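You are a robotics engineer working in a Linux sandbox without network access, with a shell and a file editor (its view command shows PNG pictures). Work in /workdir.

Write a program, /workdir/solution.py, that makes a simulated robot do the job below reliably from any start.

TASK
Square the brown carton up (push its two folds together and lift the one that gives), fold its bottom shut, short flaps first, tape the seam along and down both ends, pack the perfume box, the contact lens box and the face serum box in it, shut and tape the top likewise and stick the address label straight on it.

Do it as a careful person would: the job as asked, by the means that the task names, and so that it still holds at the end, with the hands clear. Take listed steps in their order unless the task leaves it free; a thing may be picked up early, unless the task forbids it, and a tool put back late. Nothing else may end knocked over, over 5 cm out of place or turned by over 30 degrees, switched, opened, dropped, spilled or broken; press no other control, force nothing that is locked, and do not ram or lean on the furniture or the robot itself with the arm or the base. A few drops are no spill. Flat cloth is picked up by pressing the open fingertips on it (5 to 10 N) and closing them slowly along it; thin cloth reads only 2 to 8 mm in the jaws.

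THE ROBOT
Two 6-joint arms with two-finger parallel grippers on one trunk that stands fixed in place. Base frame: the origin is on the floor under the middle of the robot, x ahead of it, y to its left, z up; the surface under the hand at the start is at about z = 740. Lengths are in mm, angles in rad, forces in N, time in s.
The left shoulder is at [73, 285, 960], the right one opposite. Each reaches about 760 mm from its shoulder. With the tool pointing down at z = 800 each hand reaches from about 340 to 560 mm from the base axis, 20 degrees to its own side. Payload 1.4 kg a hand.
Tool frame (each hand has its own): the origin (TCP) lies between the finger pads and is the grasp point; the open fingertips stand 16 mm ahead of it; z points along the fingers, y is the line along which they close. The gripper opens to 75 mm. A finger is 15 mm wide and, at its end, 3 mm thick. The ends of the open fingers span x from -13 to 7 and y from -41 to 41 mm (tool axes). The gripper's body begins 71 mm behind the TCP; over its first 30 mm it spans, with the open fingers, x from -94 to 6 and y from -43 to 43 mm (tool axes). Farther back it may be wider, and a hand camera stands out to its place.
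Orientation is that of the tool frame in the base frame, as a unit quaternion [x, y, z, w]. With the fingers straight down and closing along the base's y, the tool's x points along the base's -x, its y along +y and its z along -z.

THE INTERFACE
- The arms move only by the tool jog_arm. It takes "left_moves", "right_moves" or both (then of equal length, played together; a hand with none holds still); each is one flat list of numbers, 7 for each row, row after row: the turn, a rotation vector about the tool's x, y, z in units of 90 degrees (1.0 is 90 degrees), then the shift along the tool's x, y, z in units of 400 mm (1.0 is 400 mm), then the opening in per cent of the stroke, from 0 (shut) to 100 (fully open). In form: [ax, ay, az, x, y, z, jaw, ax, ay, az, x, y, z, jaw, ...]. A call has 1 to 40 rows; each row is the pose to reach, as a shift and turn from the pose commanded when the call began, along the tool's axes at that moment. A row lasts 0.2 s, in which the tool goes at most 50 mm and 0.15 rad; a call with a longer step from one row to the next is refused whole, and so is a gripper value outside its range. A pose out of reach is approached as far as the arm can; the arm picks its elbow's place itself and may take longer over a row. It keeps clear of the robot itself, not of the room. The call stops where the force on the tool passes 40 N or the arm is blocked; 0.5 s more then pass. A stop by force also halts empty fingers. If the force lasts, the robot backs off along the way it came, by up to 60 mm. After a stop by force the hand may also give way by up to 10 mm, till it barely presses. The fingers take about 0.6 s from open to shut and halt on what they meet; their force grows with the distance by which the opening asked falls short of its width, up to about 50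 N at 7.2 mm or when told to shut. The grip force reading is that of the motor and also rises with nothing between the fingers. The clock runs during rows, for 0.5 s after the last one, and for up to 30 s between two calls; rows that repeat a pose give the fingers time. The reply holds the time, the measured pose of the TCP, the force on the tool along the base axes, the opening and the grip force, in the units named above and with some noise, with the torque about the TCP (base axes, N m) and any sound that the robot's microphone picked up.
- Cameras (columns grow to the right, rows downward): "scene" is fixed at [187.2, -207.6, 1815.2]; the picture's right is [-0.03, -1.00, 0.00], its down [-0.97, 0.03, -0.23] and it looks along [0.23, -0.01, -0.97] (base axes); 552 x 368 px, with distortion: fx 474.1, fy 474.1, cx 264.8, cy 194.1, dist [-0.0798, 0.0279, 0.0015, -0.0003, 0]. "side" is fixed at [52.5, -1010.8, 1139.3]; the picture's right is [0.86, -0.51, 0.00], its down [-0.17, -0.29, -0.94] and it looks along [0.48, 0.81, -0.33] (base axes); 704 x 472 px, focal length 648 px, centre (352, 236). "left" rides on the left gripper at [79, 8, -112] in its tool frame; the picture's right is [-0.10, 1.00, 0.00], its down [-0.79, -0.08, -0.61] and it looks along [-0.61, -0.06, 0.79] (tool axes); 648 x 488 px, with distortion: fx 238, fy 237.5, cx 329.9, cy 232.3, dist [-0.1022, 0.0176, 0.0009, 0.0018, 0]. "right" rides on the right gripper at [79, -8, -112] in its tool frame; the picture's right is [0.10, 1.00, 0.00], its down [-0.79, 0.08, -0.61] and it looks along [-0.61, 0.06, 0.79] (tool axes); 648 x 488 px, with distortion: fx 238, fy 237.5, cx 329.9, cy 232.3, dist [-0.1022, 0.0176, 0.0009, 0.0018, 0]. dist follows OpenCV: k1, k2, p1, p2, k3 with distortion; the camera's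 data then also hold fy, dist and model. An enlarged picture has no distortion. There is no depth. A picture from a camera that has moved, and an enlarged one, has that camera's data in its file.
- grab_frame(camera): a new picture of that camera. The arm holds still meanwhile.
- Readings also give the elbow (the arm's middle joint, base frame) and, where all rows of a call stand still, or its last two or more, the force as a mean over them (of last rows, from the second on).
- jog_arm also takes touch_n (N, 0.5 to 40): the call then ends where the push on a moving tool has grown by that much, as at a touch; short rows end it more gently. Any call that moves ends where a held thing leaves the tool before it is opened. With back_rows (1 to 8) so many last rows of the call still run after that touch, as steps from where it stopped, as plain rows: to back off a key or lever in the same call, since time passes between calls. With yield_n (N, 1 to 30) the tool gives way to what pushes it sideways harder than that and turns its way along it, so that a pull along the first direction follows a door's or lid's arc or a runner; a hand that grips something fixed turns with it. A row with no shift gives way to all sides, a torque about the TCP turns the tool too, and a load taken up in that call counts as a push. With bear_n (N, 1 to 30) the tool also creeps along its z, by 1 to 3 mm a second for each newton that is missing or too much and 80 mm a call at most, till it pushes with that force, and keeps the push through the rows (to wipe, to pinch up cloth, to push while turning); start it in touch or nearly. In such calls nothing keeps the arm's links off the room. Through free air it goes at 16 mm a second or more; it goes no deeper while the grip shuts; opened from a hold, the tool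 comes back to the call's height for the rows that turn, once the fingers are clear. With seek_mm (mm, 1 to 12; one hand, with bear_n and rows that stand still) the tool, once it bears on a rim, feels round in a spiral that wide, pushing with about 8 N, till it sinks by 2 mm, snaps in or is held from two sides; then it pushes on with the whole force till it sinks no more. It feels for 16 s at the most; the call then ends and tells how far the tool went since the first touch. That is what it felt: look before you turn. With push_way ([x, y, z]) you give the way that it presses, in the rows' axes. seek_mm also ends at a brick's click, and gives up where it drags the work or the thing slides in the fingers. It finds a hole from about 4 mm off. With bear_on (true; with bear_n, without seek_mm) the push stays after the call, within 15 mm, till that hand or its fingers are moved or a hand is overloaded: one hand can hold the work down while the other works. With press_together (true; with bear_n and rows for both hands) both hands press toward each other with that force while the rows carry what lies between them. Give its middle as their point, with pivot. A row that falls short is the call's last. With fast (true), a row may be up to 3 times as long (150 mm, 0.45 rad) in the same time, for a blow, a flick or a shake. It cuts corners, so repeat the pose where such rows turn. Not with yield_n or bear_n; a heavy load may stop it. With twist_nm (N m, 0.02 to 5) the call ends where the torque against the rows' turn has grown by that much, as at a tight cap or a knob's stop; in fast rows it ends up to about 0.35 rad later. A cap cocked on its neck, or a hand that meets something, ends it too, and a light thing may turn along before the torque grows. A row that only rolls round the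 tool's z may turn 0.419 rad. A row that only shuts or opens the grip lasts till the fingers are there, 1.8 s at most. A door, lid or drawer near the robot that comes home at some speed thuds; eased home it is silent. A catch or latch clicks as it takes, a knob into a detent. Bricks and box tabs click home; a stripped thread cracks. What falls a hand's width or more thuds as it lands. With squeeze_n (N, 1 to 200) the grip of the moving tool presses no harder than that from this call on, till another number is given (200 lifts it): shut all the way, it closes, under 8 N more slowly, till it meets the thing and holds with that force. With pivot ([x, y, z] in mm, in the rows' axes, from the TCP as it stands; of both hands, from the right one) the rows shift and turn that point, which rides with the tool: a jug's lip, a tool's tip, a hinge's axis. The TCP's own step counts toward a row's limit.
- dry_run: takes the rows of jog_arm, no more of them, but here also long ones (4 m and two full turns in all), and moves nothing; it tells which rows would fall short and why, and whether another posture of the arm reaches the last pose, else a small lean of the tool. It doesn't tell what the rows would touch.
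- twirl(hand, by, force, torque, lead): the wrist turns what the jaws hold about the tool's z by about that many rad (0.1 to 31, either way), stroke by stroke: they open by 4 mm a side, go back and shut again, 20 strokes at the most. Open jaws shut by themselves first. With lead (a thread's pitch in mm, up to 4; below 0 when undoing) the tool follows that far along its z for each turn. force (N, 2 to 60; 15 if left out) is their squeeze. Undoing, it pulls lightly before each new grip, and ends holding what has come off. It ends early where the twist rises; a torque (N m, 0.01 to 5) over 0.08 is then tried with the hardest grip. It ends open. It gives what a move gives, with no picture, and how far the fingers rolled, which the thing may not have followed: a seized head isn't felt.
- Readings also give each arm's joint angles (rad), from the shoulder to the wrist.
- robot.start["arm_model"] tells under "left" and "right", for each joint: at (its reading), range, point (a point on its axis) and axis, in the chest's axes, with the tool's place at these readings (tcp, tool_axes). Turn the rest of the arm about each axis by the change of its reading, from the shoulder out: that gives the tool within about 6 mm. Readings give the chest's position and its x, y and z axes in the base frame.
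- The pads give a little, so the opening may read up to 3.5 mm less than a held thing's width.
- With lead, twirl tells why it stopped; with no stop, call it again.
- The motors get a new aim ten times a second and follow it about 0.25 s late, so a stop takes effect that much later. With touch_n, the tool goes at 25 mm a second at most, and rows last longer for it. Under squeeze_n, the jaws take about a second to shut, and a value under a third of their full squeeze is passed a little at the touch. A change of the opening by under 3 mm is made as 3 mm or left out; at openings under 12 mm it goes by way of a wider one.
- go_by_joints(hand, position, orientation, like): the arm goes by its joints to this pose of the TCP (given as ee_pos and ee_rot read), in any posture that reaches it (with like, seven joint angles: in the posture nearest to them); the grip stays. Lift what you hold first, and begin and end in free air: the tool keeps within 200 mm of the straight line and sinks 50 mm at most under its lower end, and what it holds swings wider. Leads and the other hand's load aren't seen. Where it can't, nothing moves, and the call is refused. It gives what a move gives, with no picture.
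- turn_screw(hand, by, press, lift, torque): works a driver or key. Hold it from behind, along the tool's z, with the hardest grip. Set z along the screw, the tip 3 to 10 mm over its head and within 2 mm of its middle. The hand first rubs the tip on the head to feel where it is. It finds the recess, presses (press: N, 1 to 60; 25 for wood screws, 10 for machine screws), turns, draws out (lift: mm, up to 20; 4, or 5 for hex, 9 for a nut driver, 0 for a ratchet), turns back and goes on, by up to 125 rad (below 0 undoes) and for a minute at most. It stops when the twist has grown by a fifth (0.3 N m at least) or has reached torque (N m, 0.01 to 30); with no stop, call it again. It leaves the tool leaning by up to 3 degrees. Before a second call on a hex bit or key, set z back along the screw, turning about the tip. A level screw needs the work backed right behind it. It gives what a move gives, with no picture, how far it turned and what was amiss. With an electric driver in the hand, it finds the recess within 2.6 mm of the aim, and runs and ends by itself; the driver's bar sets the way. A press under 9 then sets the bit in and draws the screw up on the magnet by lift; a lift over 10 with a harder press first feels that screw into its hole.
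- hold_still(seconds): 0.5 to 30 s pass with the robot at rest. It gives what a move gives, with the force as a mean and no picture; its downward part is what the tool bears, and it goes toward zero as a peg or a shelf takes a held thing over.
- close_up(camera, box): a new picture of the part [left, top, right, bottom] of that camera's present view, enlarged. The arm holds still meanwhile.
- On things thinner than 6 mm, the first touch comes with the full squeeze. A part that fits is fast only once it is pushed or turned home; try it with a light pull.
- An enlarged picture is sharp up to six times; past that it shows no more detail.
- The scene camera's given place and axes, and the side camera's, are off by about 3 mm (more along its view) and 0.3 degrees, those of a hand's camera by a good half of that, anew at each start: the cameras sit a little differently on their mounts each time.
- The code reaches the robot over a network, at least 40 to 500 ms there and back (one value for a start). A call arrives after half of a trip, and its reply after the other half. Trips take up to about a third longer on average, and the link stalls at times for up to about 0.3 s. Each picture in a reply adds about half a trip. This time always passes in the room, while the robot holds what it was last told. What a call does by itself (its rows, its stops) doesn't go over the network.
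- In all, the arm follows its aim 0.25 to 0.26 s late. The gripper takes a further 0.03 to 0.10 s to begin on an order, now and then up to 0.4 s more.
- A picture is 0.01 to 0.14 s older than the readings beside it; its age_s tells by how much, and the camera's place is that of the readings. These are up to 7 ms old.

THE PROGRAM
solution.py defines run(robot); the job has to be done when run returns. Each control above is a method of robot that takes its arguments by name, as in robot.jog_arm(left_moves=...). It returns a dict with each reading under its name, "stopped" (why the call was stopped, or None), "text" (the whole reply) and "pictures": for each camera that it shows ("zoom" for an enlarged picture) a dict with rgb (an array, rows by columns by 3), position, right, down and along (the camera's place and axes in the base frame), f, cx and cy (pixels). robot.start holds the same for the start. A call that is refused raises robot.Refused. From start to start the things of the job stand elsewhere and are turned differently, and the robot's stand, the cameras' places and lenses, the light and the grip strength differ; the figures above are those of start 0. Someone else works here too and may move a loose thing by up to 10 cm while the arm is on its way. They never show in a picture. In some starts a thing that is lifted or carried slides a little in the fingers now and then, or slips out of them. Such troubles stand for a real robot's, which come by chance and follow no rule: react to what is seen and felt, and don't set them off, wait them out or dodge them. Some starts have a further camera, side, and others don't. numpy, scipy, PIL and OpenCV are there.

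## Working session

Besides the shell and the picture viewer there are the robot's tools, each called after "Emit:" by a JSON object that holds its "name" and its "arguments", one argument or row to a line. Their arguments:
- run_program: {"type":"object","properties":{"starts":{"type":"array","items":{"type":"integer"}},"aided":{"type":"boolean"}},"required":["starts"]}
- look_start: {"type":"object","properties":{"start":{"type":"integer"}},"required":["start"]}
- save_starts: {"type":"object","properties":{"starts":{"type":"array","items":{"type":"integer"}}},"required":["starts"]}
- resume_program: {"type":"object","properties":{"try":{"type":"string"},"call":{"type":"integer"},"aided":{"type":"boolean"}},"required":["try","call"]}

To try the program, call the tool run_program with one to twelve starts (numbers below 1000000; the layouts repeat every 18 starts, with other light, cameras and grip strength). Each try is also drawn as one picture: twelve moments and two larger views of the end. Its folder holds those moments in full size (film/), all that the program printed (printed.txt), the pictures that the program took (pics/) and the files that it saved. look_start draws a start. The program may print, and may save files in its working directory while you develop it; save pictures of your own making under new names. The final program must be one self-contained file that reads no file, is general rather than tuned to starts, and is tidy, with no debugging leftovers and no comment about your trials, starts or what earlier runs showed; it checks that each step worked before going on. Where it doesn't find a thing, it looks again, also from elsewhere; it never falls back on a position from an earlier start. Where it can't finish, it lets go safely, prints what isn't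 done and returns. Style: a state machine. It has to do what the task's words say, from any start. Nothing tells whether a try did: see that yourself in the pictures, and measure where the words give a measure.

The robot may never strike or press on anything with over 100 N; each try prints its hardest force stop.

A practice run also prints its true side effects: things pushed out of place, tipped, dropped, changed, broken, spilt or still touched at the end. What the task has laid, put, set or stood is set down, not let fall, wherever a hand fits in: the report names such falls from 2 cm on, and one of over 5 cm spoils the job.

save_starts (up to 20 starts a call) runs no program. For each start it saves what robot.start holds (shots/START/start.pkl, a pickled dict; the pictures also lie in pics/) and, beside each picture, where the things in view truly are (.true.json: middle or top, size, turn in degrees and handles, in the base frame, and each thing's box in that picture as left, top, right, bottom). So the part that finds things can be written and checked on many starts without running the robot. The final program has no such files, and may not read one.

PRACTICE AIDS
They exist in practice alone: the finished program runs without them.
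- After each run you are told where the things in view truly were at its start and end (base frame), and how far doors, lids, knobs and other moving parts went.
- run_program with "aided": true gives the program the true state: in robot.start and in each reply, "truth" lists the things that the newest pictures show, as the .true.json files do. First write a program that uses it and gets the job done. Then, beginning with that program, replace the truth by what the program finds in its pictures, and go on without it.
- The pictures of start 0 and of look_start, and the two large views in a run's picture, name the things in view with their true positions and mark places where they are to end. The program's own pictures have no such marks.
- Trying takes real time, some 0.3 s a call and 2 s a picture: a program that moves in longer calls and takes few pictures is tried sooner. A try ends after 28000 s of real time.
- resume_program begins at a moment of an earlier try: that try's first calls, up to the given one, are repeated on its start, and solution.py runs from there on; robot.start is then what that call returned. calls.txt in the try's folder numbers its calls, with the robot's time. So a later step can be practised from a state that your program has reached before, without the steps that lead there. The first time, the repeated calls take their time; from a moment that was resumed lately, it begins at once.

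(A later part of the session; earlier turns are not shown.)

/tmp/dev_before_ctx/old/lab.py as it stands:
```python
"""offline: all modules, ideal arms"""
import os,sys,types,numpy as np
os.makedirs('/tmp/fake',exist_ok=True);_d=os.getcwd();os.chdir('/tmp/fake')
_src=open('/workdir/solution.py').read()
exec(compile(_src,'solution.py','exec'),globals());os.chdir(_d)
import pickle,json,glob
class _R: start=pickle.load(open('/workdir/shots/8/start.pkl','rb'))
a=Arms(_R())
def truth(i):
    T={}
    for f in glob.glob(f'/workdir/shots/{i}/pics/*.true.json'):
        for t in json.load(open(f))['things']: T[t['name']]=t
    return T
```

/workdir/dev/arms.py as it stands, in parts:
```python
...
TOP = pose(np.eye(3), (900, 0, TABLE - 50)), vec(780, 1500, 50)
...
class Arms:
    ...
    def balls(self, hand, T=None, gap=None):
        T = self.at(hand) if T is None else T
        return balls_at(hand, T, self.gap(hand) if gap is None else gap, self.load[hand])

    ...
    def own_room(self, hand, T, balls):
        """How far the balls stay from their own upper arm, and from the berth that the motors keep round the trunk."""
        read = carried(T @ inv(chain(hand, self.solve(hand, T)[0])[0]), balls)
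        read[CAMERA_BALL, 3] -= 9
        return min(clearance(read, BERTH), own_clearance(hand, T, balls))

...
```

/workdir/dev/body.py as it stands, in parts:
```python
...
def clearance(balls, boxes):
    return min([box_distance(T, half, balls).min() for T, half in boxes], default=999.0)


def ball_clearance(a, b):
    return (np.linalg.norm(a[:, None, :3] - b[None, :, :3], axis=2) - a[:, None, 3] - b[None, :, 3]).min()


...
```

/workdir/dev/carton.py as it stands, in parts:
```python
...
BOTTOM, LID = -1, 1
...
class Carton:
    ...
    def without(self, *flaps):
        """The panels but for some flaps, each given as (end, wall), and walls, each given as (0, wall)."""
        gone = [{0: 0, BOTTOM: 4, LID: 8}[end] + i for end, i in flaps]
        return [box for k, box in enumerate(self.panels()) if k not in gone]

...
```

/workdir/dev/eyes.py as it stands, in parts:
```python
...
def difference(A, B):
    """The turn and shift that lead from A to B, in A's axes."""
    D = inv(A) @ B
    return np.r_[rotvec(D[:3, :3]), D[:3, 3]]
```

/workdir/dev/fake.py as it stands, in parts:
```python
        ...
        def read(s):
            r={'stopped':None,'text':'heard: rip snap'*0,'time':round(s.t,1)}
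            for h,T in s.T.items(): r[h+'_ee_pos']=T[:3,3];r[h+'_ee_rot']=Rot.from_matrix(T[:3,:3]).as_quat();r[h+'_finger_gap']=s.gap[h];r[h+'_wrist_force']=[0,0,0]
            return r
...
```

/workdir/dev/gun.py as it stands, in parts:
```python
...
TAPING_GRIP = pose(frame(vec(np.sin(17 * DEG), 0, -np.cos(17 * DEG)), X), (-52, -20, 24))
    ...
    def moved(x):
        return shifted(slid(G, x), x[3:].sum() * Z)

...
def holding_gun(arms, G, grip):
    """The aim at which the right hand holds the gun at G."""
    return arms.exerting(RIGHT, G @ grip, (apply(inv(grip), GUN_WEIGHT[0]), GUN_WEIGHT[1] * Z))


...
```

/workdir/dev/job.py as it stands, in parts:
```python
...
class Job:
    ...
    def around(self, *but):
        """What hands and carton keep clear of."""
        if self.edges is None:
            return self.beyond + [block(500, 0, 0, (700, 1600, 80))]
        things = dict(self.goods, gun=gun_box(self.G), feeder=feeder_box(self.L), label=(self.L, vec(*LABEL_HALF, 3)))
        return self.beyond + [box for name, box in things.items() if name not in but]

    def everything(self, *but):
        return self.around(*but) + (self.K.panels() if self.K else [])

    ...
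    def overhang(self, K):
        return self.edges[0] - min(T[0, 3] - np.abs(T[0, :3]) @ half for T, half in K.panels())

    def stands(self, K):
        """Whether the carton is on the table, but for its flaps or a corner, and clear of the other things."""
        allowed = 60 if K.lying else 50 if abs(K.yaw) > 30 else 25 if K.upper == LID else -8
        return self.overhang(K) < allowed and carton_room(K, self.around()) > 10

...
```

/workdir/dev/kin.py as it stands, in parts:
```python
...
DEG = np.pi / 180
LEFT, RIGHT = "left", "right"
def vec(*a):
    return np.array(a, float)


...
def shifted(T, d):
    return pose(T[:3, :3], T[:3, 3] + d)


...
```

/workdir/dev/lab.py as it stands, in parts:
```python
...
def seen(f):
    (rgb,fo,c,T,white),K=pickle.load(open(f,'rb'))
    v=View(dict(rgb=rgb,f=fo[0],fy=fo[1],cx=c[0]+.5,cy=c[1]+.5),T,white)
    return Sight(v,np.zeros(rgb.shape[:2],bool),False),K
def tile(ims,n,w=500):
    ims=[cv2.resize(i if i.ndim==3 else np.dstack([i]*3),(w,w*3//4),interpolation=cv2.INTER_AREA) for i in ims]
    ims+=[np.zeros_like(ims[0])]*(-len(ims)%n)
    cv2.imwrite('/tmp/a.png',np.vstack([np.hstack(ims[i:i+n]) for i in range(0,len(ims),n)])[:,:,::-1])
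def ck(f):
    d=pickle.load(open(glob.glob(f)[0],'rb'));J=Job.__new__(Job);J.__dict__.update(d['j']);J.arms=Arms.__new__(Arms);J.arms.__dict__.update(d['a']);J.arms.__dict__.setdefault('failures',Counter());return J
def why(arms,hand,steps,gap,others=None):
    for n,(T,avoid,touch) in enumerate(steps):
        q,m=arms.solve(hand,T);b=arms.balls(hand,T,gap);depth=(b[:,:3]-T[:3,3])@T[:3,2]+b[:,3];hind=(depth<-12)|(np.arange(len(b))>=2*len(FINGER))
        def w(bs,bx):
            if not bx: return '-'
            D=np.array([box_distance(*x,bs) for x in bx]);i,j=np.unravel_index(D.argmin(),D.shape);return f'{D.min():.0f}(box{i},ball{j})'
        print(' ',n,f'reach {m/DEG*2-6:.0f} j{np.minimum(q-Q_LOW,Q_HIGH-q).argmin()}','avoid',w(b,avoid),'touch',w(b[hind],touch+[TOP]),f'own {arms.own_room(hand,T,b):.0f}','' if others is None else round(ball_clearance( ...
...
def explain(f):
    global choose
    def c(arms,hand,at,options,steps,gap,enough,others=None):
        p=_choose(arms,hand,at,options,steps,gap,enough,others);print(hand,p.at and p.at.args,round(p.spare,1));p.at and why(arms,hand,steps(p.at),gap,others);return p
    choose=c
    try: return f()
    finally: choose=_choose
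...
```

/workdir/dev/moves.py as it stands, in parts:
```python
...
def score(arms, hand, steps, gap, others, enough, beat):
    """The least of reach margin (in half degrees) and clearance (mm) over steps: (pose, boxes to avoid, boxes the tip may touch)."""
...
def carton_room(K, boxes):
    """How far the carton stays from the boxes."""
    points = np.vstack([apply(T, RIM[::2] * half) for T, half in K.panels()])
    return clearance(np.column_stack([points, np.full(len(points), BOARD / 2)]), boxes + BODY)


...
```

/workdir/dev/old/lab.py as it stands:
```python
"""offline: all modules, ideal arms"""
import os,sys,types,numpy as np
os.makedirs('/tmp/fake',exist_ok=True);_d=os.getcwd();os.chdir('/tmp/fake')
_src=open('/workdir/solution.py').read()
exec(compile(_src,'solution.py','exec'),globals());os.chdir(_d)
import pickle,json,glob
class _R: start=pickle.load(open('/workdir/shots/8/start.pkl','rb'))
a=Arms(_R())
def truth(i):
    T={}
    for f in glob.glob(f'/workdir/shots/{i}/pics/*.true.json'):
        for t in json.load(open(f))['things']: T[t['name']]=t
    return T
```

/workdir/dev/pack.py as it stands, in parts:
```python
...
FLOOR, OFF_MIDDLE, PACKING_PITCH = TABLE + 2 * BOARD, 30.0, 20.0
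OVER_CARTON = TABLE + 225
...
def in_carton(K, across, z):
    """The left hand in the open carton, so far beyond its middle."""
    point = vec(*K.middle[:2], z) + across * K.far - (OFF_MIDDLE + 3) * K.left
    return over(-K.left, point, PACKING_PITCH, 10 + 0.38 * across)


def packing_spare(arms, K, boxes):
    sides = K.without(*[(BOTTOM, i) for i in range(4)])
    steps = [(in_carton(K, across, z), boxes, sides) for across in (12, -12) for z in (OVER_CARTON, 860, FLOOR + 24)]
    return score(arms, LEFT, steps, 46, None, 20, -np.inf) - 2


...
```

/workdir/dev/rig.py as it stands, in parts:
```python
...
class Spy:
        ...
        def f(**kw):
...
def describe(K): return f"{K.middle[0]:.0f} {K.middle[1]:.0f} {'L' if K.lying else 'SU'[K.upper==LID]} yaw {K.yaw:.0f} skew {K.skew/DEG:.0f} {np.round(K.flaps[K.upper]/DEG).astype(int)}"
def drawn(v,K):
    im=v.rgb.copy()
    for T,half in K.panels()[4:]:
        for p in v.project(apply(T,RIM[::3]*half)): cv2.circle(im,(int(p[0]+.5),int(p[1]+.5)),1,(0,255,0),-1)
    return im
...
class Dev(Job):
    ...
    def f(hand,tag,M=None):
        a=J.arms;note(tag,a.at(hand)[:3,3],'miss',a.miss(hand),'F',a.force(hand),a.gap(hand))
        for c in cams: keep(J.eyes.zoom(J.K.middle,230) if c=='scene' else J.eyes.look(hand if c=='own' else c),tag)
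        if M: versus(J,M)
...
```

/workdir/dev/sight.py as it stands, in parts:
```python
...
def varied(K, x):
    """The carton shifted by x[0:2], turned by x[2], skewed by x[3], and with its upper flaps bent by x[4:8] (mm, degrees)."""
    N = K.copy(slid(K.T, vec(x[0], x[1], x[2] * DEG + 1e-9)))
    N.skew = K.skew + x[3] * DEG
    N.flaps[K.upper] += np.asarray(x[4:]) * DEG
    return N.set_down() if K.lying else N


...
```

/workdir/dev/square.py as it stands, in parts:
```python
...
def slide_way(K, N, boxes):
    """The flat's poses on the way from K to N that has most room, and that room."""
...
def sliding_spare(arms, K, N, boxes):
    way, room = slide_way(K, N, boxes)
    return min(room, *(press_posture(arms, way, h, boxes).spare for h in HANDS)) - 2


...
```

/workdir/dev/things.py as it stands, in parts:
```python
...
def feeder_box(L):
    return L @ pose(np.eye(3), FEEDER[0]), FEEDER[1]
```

```bash
cd /workdir && grep -v 'TEXT' runs/095_start3015/log.txt | cut -c1-150 | awk '/^turn_over/{f=1} f' | grep -v 'carry \|good ' | head -28; echo; sed -n 108,175p runs/095_start3019/log.txt | cut -c1-190
```

```text
turn_over n=459 t=799 cpu=57
  . place 395 -210 L yaw 0 skew 90 [90 90 90 90] 5.8
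  . seen 406 -212 L yaw -4 skew 90 [90 90 90 90] 0.88
turn_over n=475 t=841 cpu=62
  . place 310 -110 U yaw -30 skew 90 [0 0 0 0] -8.2
  . place 406 -212 U yaw -4 skew 90 [0 0 0 0] 5.8
  . by flap right [50 35 55  1] 7.8
  . carried [ 1.6 -0.9 -0. ]
  . down [ 2.1 -0.5  7.1] [ 4.3 -3.  13.9]
  . seen 408 -217 U yaw -3 skew 90 [24  4  2 -1] 0.95
turn_over n=486 t=880 cpu=73
  . seen 408 -217 U yaw -3 skew 90 [31  5  3 -2] 0.96
  . place 310 -110 U yaw -22 skew 90 [31  5  3 -2] -16.9
  . by flap left [ 0 35 55  1] 10
  . carried [ 0.9  1.5 -1.8]
  . down [-0.1  1.8  1.3] [-3.9  1.7  0.7]
  . seen 312 -110 U yaw -21 skew 90 [33  5  2 -2] 0.94
  . aside face serum box left [10  0  1  0] [440. 215.] 3.8
  . gripped 33.7
pack n=520 t=945 cpu=80
  . seen 312 -110 U yaw -21 skew 90 [33  5  2 -2] 0.94
  . place 310 -110 U yaw -22 skew 90 [33  5  2 -2] -16.5
!! pack the face serum box isn't where it was ['take', 'pick'] 527
  . TROUBLE pack the face serum box isn't where it was
  . seen 312 -110 U yaw -21 skew 90 [33  5  2 -2] 0.94
pack n=543 t=970 cpu=88
  . seen 312 -110 U yaw -21 skew 90 [33  5  2 -2] 0.94
  . place 310 -110 U yaw -22 skew 90 [33  5  2 -2] -16.6

  . roller [-100   12  -10    1   -7] [ -4.2 -92.4  11.5] -5 1
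  . roller [-84  12  -8   1  -7] [  1.7 -81.4  12.9] -6 0
  .rip
  . roller [-63  12  -6   1  -7] [ -0.2 -62.   12.3] -5 0
  .rip
  . roller [-42  12  -4   1  -7] [  0.3 -42.1  12.3] -5 0
  .rip, rip
  . roller [-21  12  -2   1  -7] [  2.8 -22.   13. ] -4 -1
  .rip
  . roller [ 0 12  0  1 -7] [-0.4 -0.6 12.6] -3 -1
  . pin [-0.9  0.   4.6] [-0.7  0.8  0.4] [  1.4   1.1 -15. ]
  .rip
  . roller [24 12  5  1 -7] [ 0.2 26.6 13.3] -3 -1
  .rip
  . roller [48 12 12  1 -7] [-0.1 50.5 13. ] -2 -1
  .rip
  . roller [72 12 21  1 -7] [ 0.4 72.7 13. ] -1 -1
  .rip
  . roller [92 12 30  1 -7] [-1.7 89.9 12.6] 0 0
  . roller [102  13  36   1   0] [  0.3 103.8  13.9] 0 0
  . roller [127  13  50   0   0] [ -0.8 129.6  11.7] 0 0
  . roller [127  -3  60   0   0] [  1.4 130.4  -4.7] 0 -1
  .rip
  . roller [121  -8  60  -6   0] [ -3.9 116.8  -7.2] 0 1
  . roller [117  -8  60  -6   0] [ -4.2 114.1  -7.5] 0 1
  . roller [114  -8  60  -6   0] [ -4.  113.9  -8. ] 0 1
  .rip
  . roller [114 -28  60  -6  -2] [ -1.5 114.3 -29.1] 0 2
  .rip
  . roller [114 -46  60  -6  -2] [ -0.3 114.9 -47.6] 0 2
  . roller [115 -46  48  -4  -2] [  1.8 114.4 -45.7] 0 1
  .snap
  . roller [115 -46  40  -4  -2] [  1.6 114.  -45.8] 0 1
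  . roller [143 -46  26] [  2.4 144.  -42.9] 0 0
  . roller [143  60  15] [ -1.  141.1  62.2] 0 0
check_tape n=404 t=740 cpu=49
!! check_tape no room for the right hand there ['return_gun', 'put_gun', 'travel', 'route'] 404
  . TROUBLE check_tape no room for the right hand there
!! let_go no room for the right hand there ['return_gun', 'put_gun', 'travel', 'route'] 407
!! let_go no room for the right hand there ['return_gun', 'put_gun', 'travel', 'route'] 408
  . seen 480 -271 S yaw 79 skew 88 [90 90 90 90] 0.92
  . seen 480 -271 S yaw 80 skew 88 [90 90 90 90] 0.86
check_tape n=465 t=848 cpu=56
  . seen 480 -271 S yaw 80 skew 88 [90 90 90 90] 0.86
  . tape 1.0 1.0
turn_over n=469 t=861 cpu=58
  . place 420 -140 L yaw -0 skew 88 [90 90 90 90] -179.6
  . place 420 -140 L yaw -0 skew 88 [90 90 90 90] 6
!! turn_over no room to carry the carton ['carry_to', 'carry', 'need'] 469
  . TROUBLE turn_over no room to carry the carton
  . seen 480 -271 S yaw 80 skew 88 [90 90 90 90] 0.86
turn_over n=499 t=964 cpu=117
  . place 420 -140 L yaw 0 skew 88 [90 90 90 90] -179.6
  . place 420 -140 L yaw 0 skew 88 [90 90 90 90] 6
!! turn_over no room to carry the carton ['carry_to', 'carry', 'need'] 499
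  . TROUBLE turn_over no room to carry the carton
  . seen 480 -271 S yaw 80 skew 88 [90 90 90 90] 0.86
turn_over n=525 t=1063 cpu=175
  . place 420 -140 L yaw -0 skew 88 [90 90 90 90] -179.6
  . place 420 -140 L yaw -0 skew 88 [90 90 90 90] 6
!! turn_over no room to carry the carton ['carry_to', 'carry', 'need'] 525
  . TROUBLE turn_over no room to carry the carton
  . seen 480 -271 S yaw 80 skew 88 [90 90 90 90] 0.86
turn_over n=551 t=1162 cpu=243
  . place 420 -140 L yaw 0 skew 88 [90 90 90 90] -179.6
!! turn_over no room to carry the carton ['carry', 'need'] 551
  . TROUBLE turn_over no room to carry the carton
  . seen 480 -271 S yaw 80 skew 88 [90 90 90 90] 0.86
```

```bash
cd /workdir && cat dev/pack.py dev/gun.py
```

```text
# ---------------------------------------------------------------- the goods

FLOOR, OFF_MIDDLE, PACKING_PITCH = TABLE + 2 * BOARD, 30.0, 20.0
OVER_CARTON = TABLE + 225
# Grips on a box, as (pitch, distance from its middle, end toward the camera, roll).
PACKING_GRIP = [(PACKING_PITCH, OFF_MIDDLE, end, 0) for end in (1, -1)]
LEVEL_GRIP, ROLLED_GRIP = (choices((10, 20, -5, -20, 35, -35), (0, OFF_MIDDLE, -OFF_MIDDLE), (1, -1), rolls) for rolls in ((0,), (9, -9)))
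# For each box in turn: where it goes in across the carton, and where the fingers then begin to sweep it aside.
LANES, MIDDLE_LANE = ((12, -16), (-12, 20), (1, None)), 5.0


def over(axis, point, pitch, roll=0.0):
    """The tool over a point, its camera toward a level axis and its top leaning away from that by pitch."""
    return pose(rot(axis, roll * DEG + 1e-9) @ rot(np.cross(Z, axis), -pitch * DEG + 1e-9) @ frame(-Z, axis), point)


def grip_height(half):
    return max(2 * half[2] - 8, 22)


def good_posture(arms, places, half, boxes, hand=LEFT, grips=PACKING_GRIP):
    """A grip on a box that lies at each of these places in turn; at(place, height)."""

    def at(option, B, up=0):
        pitch, off, end, roll = option
        point = B[:3, 3] + (grip_height(half) - half[2] + up) * Z
        return over(end * B[:3, 0], point + off * end * B[:3, 0], pitch, roll)

    return choose(arms, hand, at, grips, lambda at: [(at(B, up), boxes, []) for B in places for up in (0, 70)], 2 * half[1] + 22, 8)


def pick(arms, eyes, hand, name, box, at, boxes):
    """Closes in on a box, keeping it in view, and lifts it. Returns it as it lay."""
    B, half = box
    arms.grip(hand, min(2 * half[1] + 24, STROKE), squeeze_n=200)
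    arms.travel(hand, at(B, 70), boxes + [box], keep=15, guarded=False)
    for heights in ((34,), (17, 8, 0), ()):
        view = eyes.look(hand)
        seen, share = fit_good(view, name, (B, half))
        note("good", name, seen[0][:2, 3] - B[:2, 3], seen[1], share, coloured(view, GOODS[name][0], *seen), coloured(view, GOODS[name][0], B, half))
        seen = seen if share > 0.35 else (B, half)
        there = apart(seen[0], B)[0] < 20 and coloured(view, GOODS[name][0], *seen) > (0.7 if heights else 0.25)
        B, half = seen if heights else (B, half)
        if not there or not arms.lower(hand, [at(B, up) for up in heights]):
            raise Trouble(f"the {name} isn't where it was")
    arms.settle({hand: at(B)}, tries=1)
    arms.grip(hand, 0, squeeze_n=8)
    note("gripped", arms.gap(hand))
    if abs(arms.gap(hand) - 2 * half[1] + 1) > 6:
        raise Trouble(f"the fingers missed the {name}")
    arms.load[hand] = carried(inv(B) @ at(B), np.array([(x, 0, 0, 23) for x in np.linspace(-1, 1, 4) * (half[0] - 18)]))
    arms.move(hand, at(B, 70), speed=70)
    return B, half


def release(arms, hand, opening):
    arms.grip(hand, opening, squeeze_n=200)
    arms.load[hand] = None


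def set_aside(arms, hand, at, B, half, boxes):
    """Sets the held box down on the table at B."""
    arms.travel(hand, at(B, 70), boxes, keep=15, guarded=False)
    arms.settle({hand: at(B, 70)}, tries=1)
    arms.lower(hand, [shifted(arms.aim(hand), -down * Z) for down in (40, 60, 70)], 50)
    release(arms, hand, 2 * half[1] + 20)
    arms.back_off(hand, Z)


def in_carton(K, across, z):
    """The left hand in the open carton, so far beyond its middle."""
    point = vec(*K.middle[:2], z) + across * K.far - (OFF_MIDDLE + 3) * K.left
    return over(-K.left, point, PACKING_PITCH, 10 + 0.38 * across)


def packing_spare(arms, K, boxes):
    sides = K.without(*[(BOTTOM, i) for i in range(4)])
    steps = [(in_carton(K, across, z), boxes, sides) for across in (12, -12) for z in (OVER_CARTON, 860, FLOOR + 24)]
    return score(arms, LEFT, steps, 46, None, 20, -np.inf) - 2


class Packer:
    """The left hand in the open carton; its stops are (across, z), as in in_carton."""

    def __init__(self, arms, K, across, boxes):
        self.arms, self.K, self.across = arms, K, across
        above = in_carton(K, across, OVER_CARTON)
        arms.travel(LEFT, above, boxes + K.panels(), keep=10)
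        arms.settle({LEFT: above}, tries=1)
        self.trim = arms.aim(LEFT) @ inv(above)

    def poses(self, stops):
        return [self.trim @ in_carton(self.K, *stop) for stop in stops]

    def go(self, *stops, **options):
        self.arms.move(LEFT, *self.poses(stops), **options)

    def enter(self, height, asides):
        """Goes down to that height, trying some lanes beside its own. Tells whether it got there."""
        lower, lane = partial(self.arms.lower, LEFT), self.across
        if not lower(self.poses((lane, z) for z in np.linspace(OVER_CARTON, height + 60, 8)[1:])):
            self.leave()
            raise Trouble("the hand has met a flap")
        for aside in asides:
            self.go((self.across, height + 60), (lane + aside, height + 60), speed=70)
            self.across = lane + aside
            if lower(self.poses((self.across, height + up) for up in (45, 35, 25, 16, 8))):
                self.go((self.across, height), speed=70)
                return True
        return False

    def sweep(self):
        """Opens the fingers toward the middle lane, which pushes the boxes to the long walls."""
        self.go((MIDDLE_LANE, FLOOR + 26), speed=30, jaws={LEFT: 40})
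        self.arms.grip(LEFT, 56)
        self.arms.grip(LEFT, 48)

    def leave(self):
        self.go((MIDDLE_LANE, OVER_CARTON), speed=100)


def put_in(arms, K, half, lane, boxes, on_top):
    """Sets the held box down in the carton, on top of others only if that is allowed, and sweeps it aside unless it is the last."""
    across, beside = lane
    packer, height = Packer(arms, K, across, boxes), FLOOR + grip_height(half)
    free = packer.enter(height, (0, -7, 7))
    note("in", packer.across - across, free, arms.miss(LEFT, in_carton(K, packer.across, height)), arms.gap(LEFT))
    if free or on_top:
        release(arms, LEFT, 2 * half[1] + 9)
    if free and beside is not None:
        packer.go((packer.across, FLOOR + 58), speed=60)
        arms.grip(LEFT, 0)
        packer.go((beside, FLOOR + 58), (beside, FLOOR + 26), speed=50)
        packer.sweep()
    packer.leave()
    if not (free or on_top):
        raise Trouble("the boxes in the carton leave no room")


def make_room(arms, K, boxes):
    arms.grip(LEFT, 0, squeeze_n=200)
    packer = Packer(arms, K, MIDDLE_LANE, boxes)
    if packer.enter(FLOOR + 26, (0, -14, 14, -26)):
        packer.sweep()
    packer.leave()


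def packed(view, K):
    """The goods that a picture shows in the carton, where it is dark and the walls' light makes them browner."""
    inside = face(pose(frame(Z, K.left), K.middle), -95, 95, -70, 70, -15)
    masks = {name: view.mask(colour, 0.05) | view.mask(0.7 * vec(*colour) + 0.3 * vec(*BROWN_BOARD, 0), 0.05)
             for name, (colour, _) in GOODS.items()}
    note("packed", [shows(view, masks[name], inside)[0] for name in GOODS])
    return [name for name in GOODS if shows(view, masks[name], inside)[0] > 0.03]

# ---------------------------------------------------------------- the tape gun

# The gun's frame: origin on the table under its middle as it lies on its side, x toward its nose, z along the roll's axis.
ROLL, ROLLER, BLADE, GUN_WEIGHT = vec(36, 7, 54), vec(142, -52, 28), vec(131, -27, 28), (vec(30, 0, 26), 5.5)
HANDLE, HANDLE_GAP, CORE, ROLL_RIM = (vec(-92, -20, 29), vec(63, 10.5, 13.5)), (15, 30), 36.2, 54.6
GUN_BALLS = np.array([(36 + 30 * np.cos(a), 7 + 30 * np.sin(a), z, 24) for a in np.arange(8) * np.pi / 4 for z in (20, 38)]
                     + [(x, -20, 29, 15) for x in (-140, -115, -90, -65, -40)] + [(100, -22, z, 14) for z in (12, 42)]
                     + [(142, -52, z, 12) for z in (12, 28, 44)] + [(122, -36, z, 12) for z in (12, 44)], float)
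TAPING_GRIP = pose(frame(vec(np.sin(17 * DEG), 0, -np.cos(17 * DEG)), X), (-52, -20, 24))
# Grips for moving it, as (way the camera faces, lean, place along the handle), and ways in which it may slide between the pads.
SHOVING_GRIPS = ((-1, 25, -58), (1, 17, -52), (-1, 35, -58), (-1, 15, -66), (1, 5, -60), (-1, 45, -58), (1, 28, -52), (-1, 53, -58),
                 (1, -10, -100), (1, -28, -100), (-1, -10, -125), (-1, -28, -125))
SLIDES = (0, 0), (0, 14), (0, 28), (-16, 0), (16, 0), (0, -14)


def guess_gun(view):
    red, amber = view.mask(RED), view.mask(AMBER)
    parts = [(red, disc(36, 7, 34), 0.4), (red, oblong(-145, -40, -28, -12), 0.4), (amber, disc(36, 7, 54), 0.4)]
    G, value = Plan(view, TABLE + 45, 3.0, (200, -900), (850, -150)).match(parts, np.arange(-180, 180, 5) * DEG)
    return G if value > 0.6 else None


def fit_gun(view, G, reaches=(14, 7, 4)):
    """The pose of the gun that lies on the table, and the share of its edges that were found.

    In a hand's picture its height is fitted too, since a stretched arm hangs lower than it reads.
    """
    def moved(x):
        return shifted(slid(G, x), x[3:].sum() * Z)

    edges = joined_edges(ring_edges(ROLL, CORE), box_edges(*HANDLE, apply(inv(G), view.T[:3, 3])))
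    size = (1, 1, 0.01) if view.mount is None else (1, 1, 0.01, 1)
    x, share, _ = fit_edges(view, edges, view.tint(RED), lambda x: inv(moved(x)) @ view.T, size, reaches, 0.08)
    return moved(x), share * (abs(moved(x)[2, 3] - TABLE) < 11)


def fit_grip(view, grip, lifted):
    """The tool's pose in the frame of the gun that it holds, and the share of the roll's edges that were found.

    On the table the gun lies level; once lifted it may turn and slide between the pads.
    """
    free = (np.eye(6) * vec(0, 0.01, 0, 1, 1, 1))[[1, 3, 4, 5] if lifted else [3, 4, 5]]
    core = ring_edges(ROLL, CORE)
    for edges, reaches in ((core, (30, 16, 8)), (joined_edges(core, ring_edges(ROLL, ROLL_RIM)), (8, 4, 3))):
        x, share, _ = fit_edges(view, edges, view.tint(RED), lambda x: nudged(grip, x @ free) @ view.mount,
                                np.ones(len(free)), reaches, 0.1)
        grip = nudged(grip, x @ free)
    return grip, share


def gun_box(G):
    return G @ pose(np.eye(3), (0, 0, 29)), vec(155, 64, 29)


def holding_gun(arms, G, grip):
    """The aim at which the right hand holds the gun at G."""
    return arms.exerting(RIGHT, G @ grip, (apply(inv(grip), GUN_WEIGHT[0]), GUN_WEIGHT[1] * Z))


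def check_grip(arms, eyes, grip):
    """How the gun sits in the hand now."""
    if not HANDLE_GAP[0] < arms.gap(RIGHT) < HANDLE_GAP[1]:
        arms.load[RIGHT] = None
        raise Trouble("the tape gun has left the hand")
    view, top = eyes.look(RIGHT), 0.2
    for start in [shifted(grip, vec(x, 0, z)) for x, z in SLIDES]:
        seen, share = fit_grip(view, start, True)
        if share > top and apart(seen, start)[1] < 20 * DEG:
            grip, top = seen, share
        if top > 0.42:
            break
    arms.load[RIGHT] = carried(grip, GUN_BALLS)
    return grip


def grasp_gun(arms, eyes, G, grip, boxes):
    """Shuts the fingers on the handle. Returns where the gun lies and how it sits in the hand."""
    arms.grip(RIGHT, 55, squeeze_n=200)
    arms.travel(RIGHT, shifted(G @ grip, 70 * Z), boxes + [gun_box(G)], keep=15, guarded=False)
    for heights in ((48, 36), (24, 12, 0)):
        view = eyes.look(RIGHT)
        seen, share = fit_gun(view, G, (24, 12, 6, 3))
        G = seen if share > 0.3 else G
        there = coloured(view, RED, G @ pose(np.eye(3), HANDLE[0]), HANDLE[1]) > 0.75
        note("gun", G[:3, 3], share, coloured(view, RED, G @ pose(np.eye(3), HANDLE[0]), HANDLE[1]))
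        if not there or not arms.lower(RIGHT, [shifted(G @ grip, up * Z) for up in heights], 60):
            raise Trouble("the tape gun isn't where it was")
    arms.settle({RIGHT: G @ grip})
    arms.grip(RIGHT, 0)
    arms.rest()
    if not HANDLE_GAP[0] < arms.gap(RIGHT) < HANDLE_GAP[1]:
        raise Trouble("the fingers missed the tape gun's handle")
    return G, fit_grip(eyes.look(RIGHT), grip, False)[0]


def slid_in_hand(grip):
    far, turn = apart(grip, TAPING_GRIP)
    return far > 9 or turn > 10 * DEG


def take_gun(arms, eyes, G, boxes):
    """Lifts the gun for taping. Returns where it lay and how it sits in the hand."""
    G, grip = grasp_gun(arms, eyes, G, TAPING_GRIP, boxes)
    arms.load[RIGHT] = carried(grip, GUN_BALLS)
    for heights in ((0, 25), (90,)):
        arms.move(RIGHT, *[holding_gun(arms, shifted(G, up * Z), grip) for up in heights], speed=50)
        grip = check_grip(arms, eyes, grip)
        if slid_in_hand(grip):
            break
    note("grip", difference(TAPING_GRIP, grip) / vec(DEG, DEG, DEG, 1, 1, 1))
    return G, grip


def gun_spare(arms, G, boxes):
    """The room that the right hand has in lifting the gun from there for taping."""
    steps = [(holding_gun(arms, shifted(G, up * Z), TAPING_GRIP), boxes, []) for up in (0, 90)]
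    return score(arms, RIGHT, steps, 55, None, 20, -np.inf) - 4


def shove_posture(arms, G, goal, boxes):
    """A grip on the handle with which the gun can be moved from G to the goal; at(gun, height)."""

    def at(option, gun, up=0):
        (flip, lean, x), roll = option
        R = rot(X, roll * DEG) @ frame(vec(np.sin(lean * DEG), 0, -np.cos(lean * DEG)), flip * X)
        return shifted(gun, up * Z) @ pose(R, (x, -20, 27))

    options = [(grip, roll) for roll in (0, 12, -12, 24, -24, 34, -34) for grip in SHOVING_GRIPS]
    return choose(arms, RIGHT, at, options, lambda at: [(at(gun, up), boxes, []) for gun in (G, goal) for up in (0, 70)], 55, 8)


def shove_gun(arms, eyes, G, goal, boxes):
    """Moves the gun a short way, just clear of the table. Returns where it lay."""
    at = need(shove_posture(arms, G, goal, boxes), "move the tape gun")
    with trying(arms, RIGHT, at):
        G, grip = grasp_gun(arms, eyes, G, at(np.eye(4)), boxes)
        goal = shifted(goal, (G[2, 3] - goal[2, 3]) * Z)
        arms.move(RIGHT, *[holding_gun(arms, shifted(blend(G, goal, s), 4 * Z), grip) for s in (0, 0.5, 1)], speed=40, spin=0.3)
        arms.move(RIGHT, goal @ grip, speed=20)
    arms.grip(RIGHT, 50)
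    arms.back_off(RIGHT, Z)
    return G


def put_gun(arms, eyes, G, grip, boxes):
    """Lays the gun on its side at G."""
    arms.travel(RIGHT, holding_gun(arms, shifted(G, 45 * Z), grip), boxes, keep=15, guarded=False, low=True)
    grip = check_grip(arms, eyes, grip)
    arms.move(RIGHT, holding_gun(arms, shifted(G, 3 * Z), grip), speed=50)
    arms.move(RIGHT, G @ grip, speed=20)
    arms.grip(RIGHT, 50)
    arms.load[RIGHT] = None
    arms.back_off(RIGHT, Z)
```

```bash
cd /workdir && cat > /tmp/t.py <<'E'
exec(open('dev/lab.py').read())
def cks(s,st): return sorted(glob.glob(f'runs/095_start{s}/{st}_*.ck'),key=lambda f:int(f[:-3].split('_')[-1]))
def show(s,J): print(s,J.edges,describe(J.K),'feeder',feeder_box(J.L)[0][:2,3],'gun',J.G[:3,3],'beyond',J.beyond[0][0][0,3]-250,{k:v[0][:2,3] for k,v in J.goods.items()});print({h:np.r_[f[:6]/DEG,f[6:]] for h,f in J.arms.fix.items()})
J=ck(cks(3015,'pack')[0]);show(3015,J);arms,K,boxes=J.arms,J.K,J.around()
for pl in ((310,-110,-22),(370,-80,-30),(350,-110,-30),(370,-110,-38),(350,-80,-46),(390,-150,-38)):
    N=K.moved(*pl);print(pl,J.stands(N),round(J.overhang(N)),round(carton_room(N,boxes)),round(packing_spare(arms,N,boxes)))
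    sides = N.without(*[(BOTTOM, i) for i in range(4)])
    why(arms,LEFT,[(in_carton(N, across, z), boxes, sides) for across in (12, -12) for z in (OVER_CARTON, FLOOR + 24)],46)
J=ck(cks(3019,'check_tape')[0]);show(3019,J);arms=J.arms
print(difference(TAPING_GRIP,J.grip)/vec(DEG,DEG,DEG,1,1,1))
T=holding_gun(arms, shifted(J.G, 45 * Z), J.grip);b=arms.balls(RIGHT,T);boxes=J.everything('gun')
print([round(clearance(b,[x])) for x in boxes+[TOP]],ball_clearance(b,arms.balls(LEFT))-10,arms.own_room(RIGHT,T,b))
J=ck(cks(3011,'clear_table')[-1]);show(3011,J);arms,K,boxes=J.arms,J.K,J.around()
N=K.moved(350,-275,8);print('sliding',explain(lambda:sliding_spare(arms,K,N,boxes)), slide_way(K,N,boxes)[1])
E
python3 /tmp/t.py; grep -n 'grip\|gun' runs/095_start3019/log.txt | head -20
```

```text
3015 [156. 560.] 312 -110 U yaw -21 skew 90 [33  5  2 -2] feeder [537.  -14.4] gun [ 477.7 -597.   743. ] beyond 600.0 {'face serum box': array([440., 215.]), 'contact lens box': array([305.2, 145.6]), 'perfume box': array([322.9, 250.3])}
{'left': array([  0.7,  -0.1,  -0.5,  -1.9,   2.1,   1.7, -12. ,   5.4,  -1.8]), 'right': array([-1. , -0.4,  0.4,  1.6, -0.8, -0.2,  5.2,  6. ,  0.7])}
(310, -110, -22) True -42 34 -17
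  0 reach -10 j5 avoid 185(box6,ball33) touch 60(box7,ball9) own 142 
  1 reach -10 j5 avoid 79(box6,ball43) touch -11(box4,ball42) own 95 
  2 reach -13 j5 avoid 191(box6,ball33) touch 53(box6,ball0) own 125 
  3 reach -13 j5 avoid 94(box6,ball43) touch -15(box4,ball43) own 83 
(370, -80, -30) False -93 -13 -24
  0 reach 23 j5 avoid 136(box0,ball57) touch 60(box7,ball9) own 183 
  1 reach 23 j5 avoid 10(box6,ball43) touch -16(box4,ball42) own 145 
  2 reach 22 j3 avoid 136(box0,ball57) touch 53(box6,ball0) own 174 
  3 reach 22 j5 avoid 23(box6,ball43) touch -22(box4,ball43) own 144 
(350, -110, -30) False -73 2 -22
  0 reach 14 j5 avoid 160(box0,ball57) touch 60(box7,ball9) own 174 
  1 reach 14 j5 avoid 34(box6,ball43) touch -15(box4,ball42) own 126 
  2 reach 13 j5 avoid 160(box0,ball57) touch 53(box6,ball0) own 156 
  3 reach 13 j5 avoid 47(box6,ball43) touch -20(box4,ball43) own 124 
(370, -110, -38) False -87 -9 -26
  0 reach 22 j3 avoid 128(box0,ball57) touch 60(box7,ball9) own 180 
  1 reach 35 j5 avoid 15(box6,ball43) touch -18(box4,ball42) own 140 
  2 reach -1 j3 avoid 128(box0,ball57) touch 53(box6,ball0) own 173 
  3 reach 34 j5 avoid 22(box6,ball43) touch -24(box4,ball42) own 141 
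(350, -80, -46) False -64 2 -29
  0 reach 34 j3 avoid 137(box0,ball57) touch 60(box7,ball9) own 168 
  1 reach 54 j5 avoid 23(box6,ball43) touch -21(box4,ball42) own 116 
  2 reach 8 j3 avoid 137(box0,ball57) touch 53(box6,ball0) own 155 
  3 reach 54 j5 avoid 33(box6,ball43) touch -27(box4,ball43) own 117 
(390, -150, -38) False -107 6 -70
  0 reach -58 j3 avoid 113(box0,ball57) touch 60(box7,ball9) own 157 
  1 reach 31 j5 avoid 24(box6,ball50) touch -17(box4,ball42) own 160 
  2 reach -68 j3 avoid 120(box0,ball57) touch 53(box6,ball0) own 146 
  3 reach 16 j5 avoid 27(box6,ball50) touch -23(box4,ball43) own 161 
3019 [216. 520.] 365 -142 S yaw 40 skew 90 [90 90 90 90] feeder [531.8 172.6] gun [ 432.5 -471.   739.8] beyond 600.0 {'face serum box': array([422.7, 331. ]), 'contact lens box': array([261.3, 261.7]), 'perfume box': array([332.3, 168.2])}
{'left': array([-0.2,  0.3, -0.2, -0.8, -0.1,  1.6, -6. ,  5.3,  3.9]), 'right': array([-0.3,  0.4, -0. ,  0.1,  1.2, -1.1,  1.6,  7. ,  1.6])}
[0.  0.  0.  1.5 2.2 3.2]
[-3, 681, 632, 542, 490, 511, 143, 140, 218, 352, 164, 159, 191, 287, 146, 141, 219, 353, 53] 705.3564847595733 156.7638668915041
3011 [160. 316.] 458 -260 L yaw -20 skew 2 [0 0 0 0] feeder [544.    9.6] gun [ 533.6 -560.6  740. ] beyond 649.2164263639511 {'face serum box': array([331.6, 188.5]), 'contact lens box': array([526. , 156.1]), 'perfume box': array([375.4, 248.7])}
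{'left': array([ 0.7,  1.4, -0.3,  1.9,  0. , -0.6, 25.5, 10.6,  3.1]), 'right': array([ 0.1,  0.1,  0.4,  0.8,  0.5, -5.1,  7. ,  8.8,  4.3])}
left (((20, 5), 18, 35, 55),) -5.9
  0 reach 1 j2 avoid 60(box5,ball36) touch 88(box0,ball1) own 95 
  1 reach 12 j2 avoid 37(box5,ball36) touch 43(box0,ball1) own 96 
  2 reach 52 j3 avoid 67(box5,ball45) touch 44(box0,ball9) own 74 
  3 reach 77 j5 avoid 119(box6,ball45) touch 41(box0,ball9) own 2 
  4 reach 72 j5 avoid 131(box6,ball45) touch 86(box0,ball9) own 41 
  5 reach 59 j3 avoid - touch 44(box0,ball9) own 59 
  6 reach 81 j5 avoid - touch 41(box0,ball9) own -6 
right (((0, 0), 18, 0, 0),) 10
  0 reach 86 j3 avoid 72(box0,ball57) touch 83(box0,ball0) own 174 
  1 reach 101 j3 avoid 72(box0,ball57) touch 38(box0,ball0) own 173 
  2 reach 100 j3 avoid 107(box0,ball57) touch 38(box0,ball0) own 129 
  3 reach 100 j3 avoid 143(box0,ball57) touch 38(box0,ball0) own 87 
  4 reach 82 j3 avoid 143(box0,ball57) touch 83(box0,ball0) own 99 
  5 reach 103 j3 avoid - touch 38(box0,ball0) own 114 
  6 reach 95 j2 avoid - touch 38(box0,ball0) own 72 
sliding -7.868420890967741 10
15:  . gripped 45.9
17:  . gun goal 26.0 [ 0.  -4.8] 2.0
18:  . gun [ 429.1 -475.5  740.2] 0.67 1.0
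19:  . gun [ 425.9 -476.5  741.1] 0.65 1.0
90:  . gun [ 433.1 -471.   739.2] 0.84 1.0
91:  . gun [ 432.5 -471.   739.8] 0.61 1.0
92:  . grip [0.  0.1 0.  1.5 2.1 3.1]
144:!! check_tape no room for the right hand there ['return_gun', 'put_gun', 'travel', 'route'] 404
146:!! let_go no room for the right hand there ['return_gun', 'put_gun', 'travel', 'route'] 407
147:!! let_go no room for the right hand there ['return_gun', 'put_gun', 'travel', 'route'] 408
199:END 1659.7 packing the face serum box, packing the contact lens box, packing the perfume box, taping the top, the label, putting the tape gun back
```

```bash
cd /workdir && cat dev/sight.py && ls runs/095_start3015/ | grep see | tr '\n' ' '
```

```text
# ---------------------------------------------------------------- finding the opened carton's shape in a picture

CORNERS = np.array(list(product((-1, 1), repeat=3)), float)
RIM, RIM_WAY = edge_points([(-1, -1, 0), (1, -1, 0), (1, 1, 0), (-1, 1, 0), (-1, -1, 0)], 2 / 14.5)


def covered(view, balls):
    """The pixels that balls cover."""
    mask = np.zeros(view.size[::-1], np.uint8)
    depths = (balls[:, :3] - view.T[:3, 3]) @ view.T[:3, 2]
    for px, radius, depth in zip(view.project(balls[:, :3]), balls[:, 3], depths):
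        cv2.circle(mask, tuple(int(v) for v in px), int((radius + 8) * view.f[0] / max(depth, 50)), 1, -1)
    return mask > 0


def brownness(view):
    """From -1 to 1: how like the board each pixel is."""
    off = np.linalg.norm(view.chroma - np.float32(BROWN_BOARD), axis=2) / np.linalg.norm(BROWN_BOARD)
    return np.where(view.grey < 0.1, 0, np.clip((0.62 - off) * 6, -1, 1))


class Sight:
    """Tells how well a carton's shape explains an enlarged picture, in which some pixels are hidden and some brown anyway."""

    def __init__(self, view, hidden, backdrop):
        self.view = view
        self.px_mm = view.f[0] / (view.T[2, 3] - TABLE - 100)
        self.brown = np.where(hidden | backdrop, 0, brownness(view)).astype(np.float32)
        for colour in (PINK, BLUE, GREEN):
            self.brown[cv2.dilate(view.mask(colour).astype(np.uint8), np.ones((5, 5))) > 0] = 0
        lit = np.percentile(view.grey[self.brown > 0], 75) if self.brown.max() > 0 else 1.0
        self.deep = np.where(hidden, 0, np.maximum(np.clip((0.6 - view.grey / lit) * 10, -1, 1), -self.brown)).astype(np.float32)
        logs = np.log(view.level + 0.08)
        dx, dy = (cv2.Sobel(logs, -1, *order) / 8 for order in ((1, 0), (0, 1)))
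        self.slopes = cv2.GaussianBlur(np.dstack([(a * b).mean(2) for a, b in ((dx, dx), (dx, dy), (dy, dy))]), (0, 0), self.px_mm)
        self.open = (~hidden).astype(np.float32)

    def fill(self, shapes):
        """The pixels that the hulls of some sets of points cover."""
        mask = np.zeros(self.brown.shape, np.uint8)
        for px in self.view.project(shapes):
            cv2.fillConvexPoly(mask, cv2.convexHull((px * 16).astype(np.int32)), 1, shift=4)
        return mask

    def outline(self, K, T, half):
        """The pixels that the carton covers, and those where its inside shows down to the lower creases."""
        corners = np.einsum("pij,pcj->pci", T[:, :3, :3], CORNERS * half[:, None]) + T[:, None, :3, 3]
        upper, lower = (corners[4:8], corners[8:]) if K.upper == BOTTOM else (corners[8:], corners[4:8])
        front, walls = self.fill(np.vstack([corners[:4], upper])), corners[:4].reshape(-1, 3)
        whole = front | self.fill(lower) | self.fill(walls[None])
        return whole, self.fill(walls[walls[:, 2] < K.middle[2]][None]) & (1 - front) * (not K.lying)

    def rims(self, T, half):
        """For points round each panel: how clear an edge the picture has there, and whether they are in view."""
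        points = np.einsum("pij,pcj->pci", T[:, :3, :3], RIM * half[:, None]) + T[:, None, :3, 3]
        px = self.view.project(points)
        tangent = self.view.project(points + np.einsum("pij,cj->pci", T[:, :3, :3], RIM_WAY)) - px
        length = np.linalg.norm(tangent, axis=2) + 1e-6
        u, v = tangent[..., 1] / length, -tangent[..., 0] / length
        xx, xy, yy = np.moveaxis(self.view.at(self.slopes, px), 2, 0)
        across = np.sqrt(np.maximum(xx * u * u + 2 * xy * u * v + yy * v * v, 0)) * self.px_mm
        eye = np.einsum("pji,pj->pi", T[:, :3, :3], self.view.T[:3, 3] - T[:, :3, 3])
        local = np.einsum("qji,pcqj->pcqi", T[:, :3, :3], points[:, :, None] - T[:, :3, 3])
        share = local[..., 2] / (local[..., 2] - eye[:, 2] + 1e-9)
        hit = local[..., :2] + share[..., None] * (eye[:, :2] - local[..., :2])
        behind = (share > 1e-3) & (share < 1) & (np.abs(hit) < half[:, :2] + 1).all(3)
        weight = ~behind.any(2) * self.view.at(self.open, px) * length / self.px_mm * (np.abs(RIM_WAY) @ half.T).T / 7
        return across / (across + 0.05), weight

    def score(self, K):
        T, half = (np.array(a) for a in zip(*K.panels()))
        whole, inside = self.outline(K, T, half)
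        area = (cv2.sumElems(self.brown * whole)[0] + 0.3 * cv2.sumElems(self.deep * inside)[0]) / self.px_mm ** 2
        clear, weight = self.rims(T[4:], half[4:])
        return area + 8 * ((clear - 0.4) * weight).sum()

    def agreement(self, K):
        """The share of the brown near the carton that its outline covers, less the share of that outline that isn't brown."""
        mask, _ = self.outline(K, *(np.array(a) for a in zip(*K.panels())))
        size = int(24 * self.px_mm) | 1
        ring = cv2.dilate(mask, np.ones((size, size), np.uint8)) > mask
        rim = mask > cv2.erode(mask, np.ones((size, size), np.uint8))
        return (self.brown[rim].sum() - self.brown[ring].sum()) / (np.abs(self.brown[rim | ring]).sum() + 1)


def varied(K, x):
    """The carton shifted by x[0:2], turned by x[2], skewed by x[3], and with its upper flaps bent by x[4:8] (mm, degrees)."""
    N = K.copy(slid(K.T, vec(x[0], x[1], x[2] * DEG + 1e-9)))
    N.skew = K.skew + x[3] * DEG
    N.flaps[K.upper] += np.asarray(x[4:]) * DEG
    return N.set_down() if K.lying else N


def fit_carton(sight, K, spread):
    """The shape that explains the picture best, within about spread (as in varied) of K."""
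    spread = np.array(spread, float)
    free = np.flatnonzero(spread)

    def value(x):
        return sight.score(varied(K, x)) - 60 * ((x[free] / spread[free]) ** 2).sum()

    def climb(x, steps, sizes):
        top = value(x)
        for size, count in sizes:
            for _ in range(8):
                before = top
                for step in steps:
                    wide = 1 if step[:3].any() else count
                    for trial in [x + n * size * step for n in range(-wide, wide + 1) if n]:
                        trial_value = value(trial)
                        if trial_value > top:
                            top, x = trial_value, trial
                if top - before < 5:
                    break
        return top, x

    single = list(np.eye(8)[free] * vec(1, 1, 0.6, 1, 1, 1, 1, 1))
    upright = (spread[4:] > 0) & (K.flaps[K.upper] < 60 * DEG)
    rims_kept = [np.r_[way[:2], 0, 0, upright * [K.T[:3, :3] @ K.wall(i)[2] @ way / (FLAP * DEG) for i in range(4)]]
                 for way in (X, Y)]
    _, rough = climb(np.zeros(8), single[:3], ((16, 1), (6, 1), (3, 1)))
    starts = [rough + np.r_[8 * way[:2], np.zeros(6)] for way in (0 * X, K.far, -K.far, K.left, -K.left)]
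    _, x = max((climb(x, (single + rims_kept)[::-1], ((3, 8), (2, 1))) for x in starts), key=lambda found: found[0])
    top, x = climb(x, single + rims_kept, ((2, 4), (1, 1), (0.5, 1)))
    return varied(K, x), top


def unfolded(sight, K):
    """The carton with those of its last folded flaps up again that the picture clearly shows so."""
    flaps = K.flaps[K.upper] / DEG
    shorts = flaps[::2].max() < HALF_SHUT
    for i in (1, 3) if shorts else (0, 2):
        if HALF_SHUT < flaps[i] < 89 and not K.lying:
            bends = np.arange(-8, 50 if shorts else 24, 4) - flaps[i]
            N = max((varied(K, np.r_[np.zeros(4), bend * np.eye(4)[i]]) for bend in bends), key=sight.score)
            K = N if sight.score(N) > sight.score(K) + 700 else K
    return K


def rough_cartons(sight, K):
    """For the carton as it stood, and toppled either way: the place and yaw on the table that explain the picture best."""
    count, _, sizes, middles = cv2.connectedComponentsWithStats((sight.brown > 0.5).astype(np.uint8))
    if count < 2:
        return [K]
    found = []
    for turn in (0, 1, -1):
        M = K.set_down(turned(K.T, K.left, turn * np.pi / 2 + 1e-9, K.middle))
        x, y, _ = sight.view.on_level(middles[1 + np.argmax(sizes[1:, cv2.CC_STAT_AREA])], M.middle[2] + 20)[0]
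        found.append(max((M.moved(x, y, yaw) for yaw in range(-84, 85, 12)), key=sight.score))
    return found


def displaced(sight, K):
    """Whether the picture is clearly better explained by the carton standing somewhat elsewhere."""
    steps = [(far * np.cos(a), far * np.sin(a), 0) for far in (24, 60) for a in np.arange(8) * np.pi / 4] + [(0, 0, 14), (0, 0, -14)]
    return max(sight.score(varied(K, np.r_[step, np.zeros(5)])) for step in steps) > sight.score(K) + 800
see001.pkl see002.pkl see003.pkl see004.pkl see005.pkl see006.pkl see007.pkl see008.pkl see011.pkl see012.pkl see013.pkl see014.pkl see015.pkl see018.pkl see019.pkl see020.pkl see023.pkl see024.pkl see025.pkl see026.pkl see027.pkl see028.pkl see029.pkl see030.pkl v001_see.png v002_see.png v003_see.png v004_see.png v005_see.png v006_see.png v007_see.png v008_see.png v011_see.png v012_see.png v013_see.png v014_see.png v015_see.png v018_see.png v019_see.png v020_see.png v023_see.png v024_see.png v025_see.png v026_see.png v027_see.png v028_see.png v029_see.png v030_see.png 
```

```bash
cd /workdir && cat > /tmp/t.py <<'E'
exec(open('dev/lab.py').read())
ims=[]
for n in (12,14):
    S,K=seen(f'runs/095_start3015/see{n:03d}.pkl');print(describe(K))
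    ims+= [(255*(S.view.rgb/255.)**.6).astype(np.uint8),drawn(S.view,K)]
    print([round(S.score(varied(K,np.r_[0,0,0,0,b-K.flaps[LID][0]/DEG,0,0,0]))-S.score(K)) for b in range(-10,45,5)])
tile(ims,2,520)
E
python3 /tmp/t.py
```

```text
408 -217 U yaw -3 skew 90 [24  4  2 -1]
[-1220, -1986, -584, -1205, -984, -651, -244, -45, 54, -104, -185]
312 -110 U yaw -21 skew 90 [33  5  2 -2]
[-1546, -1304, 58, -626, -661, -605, -448, -392, -311, -373, -542]
```

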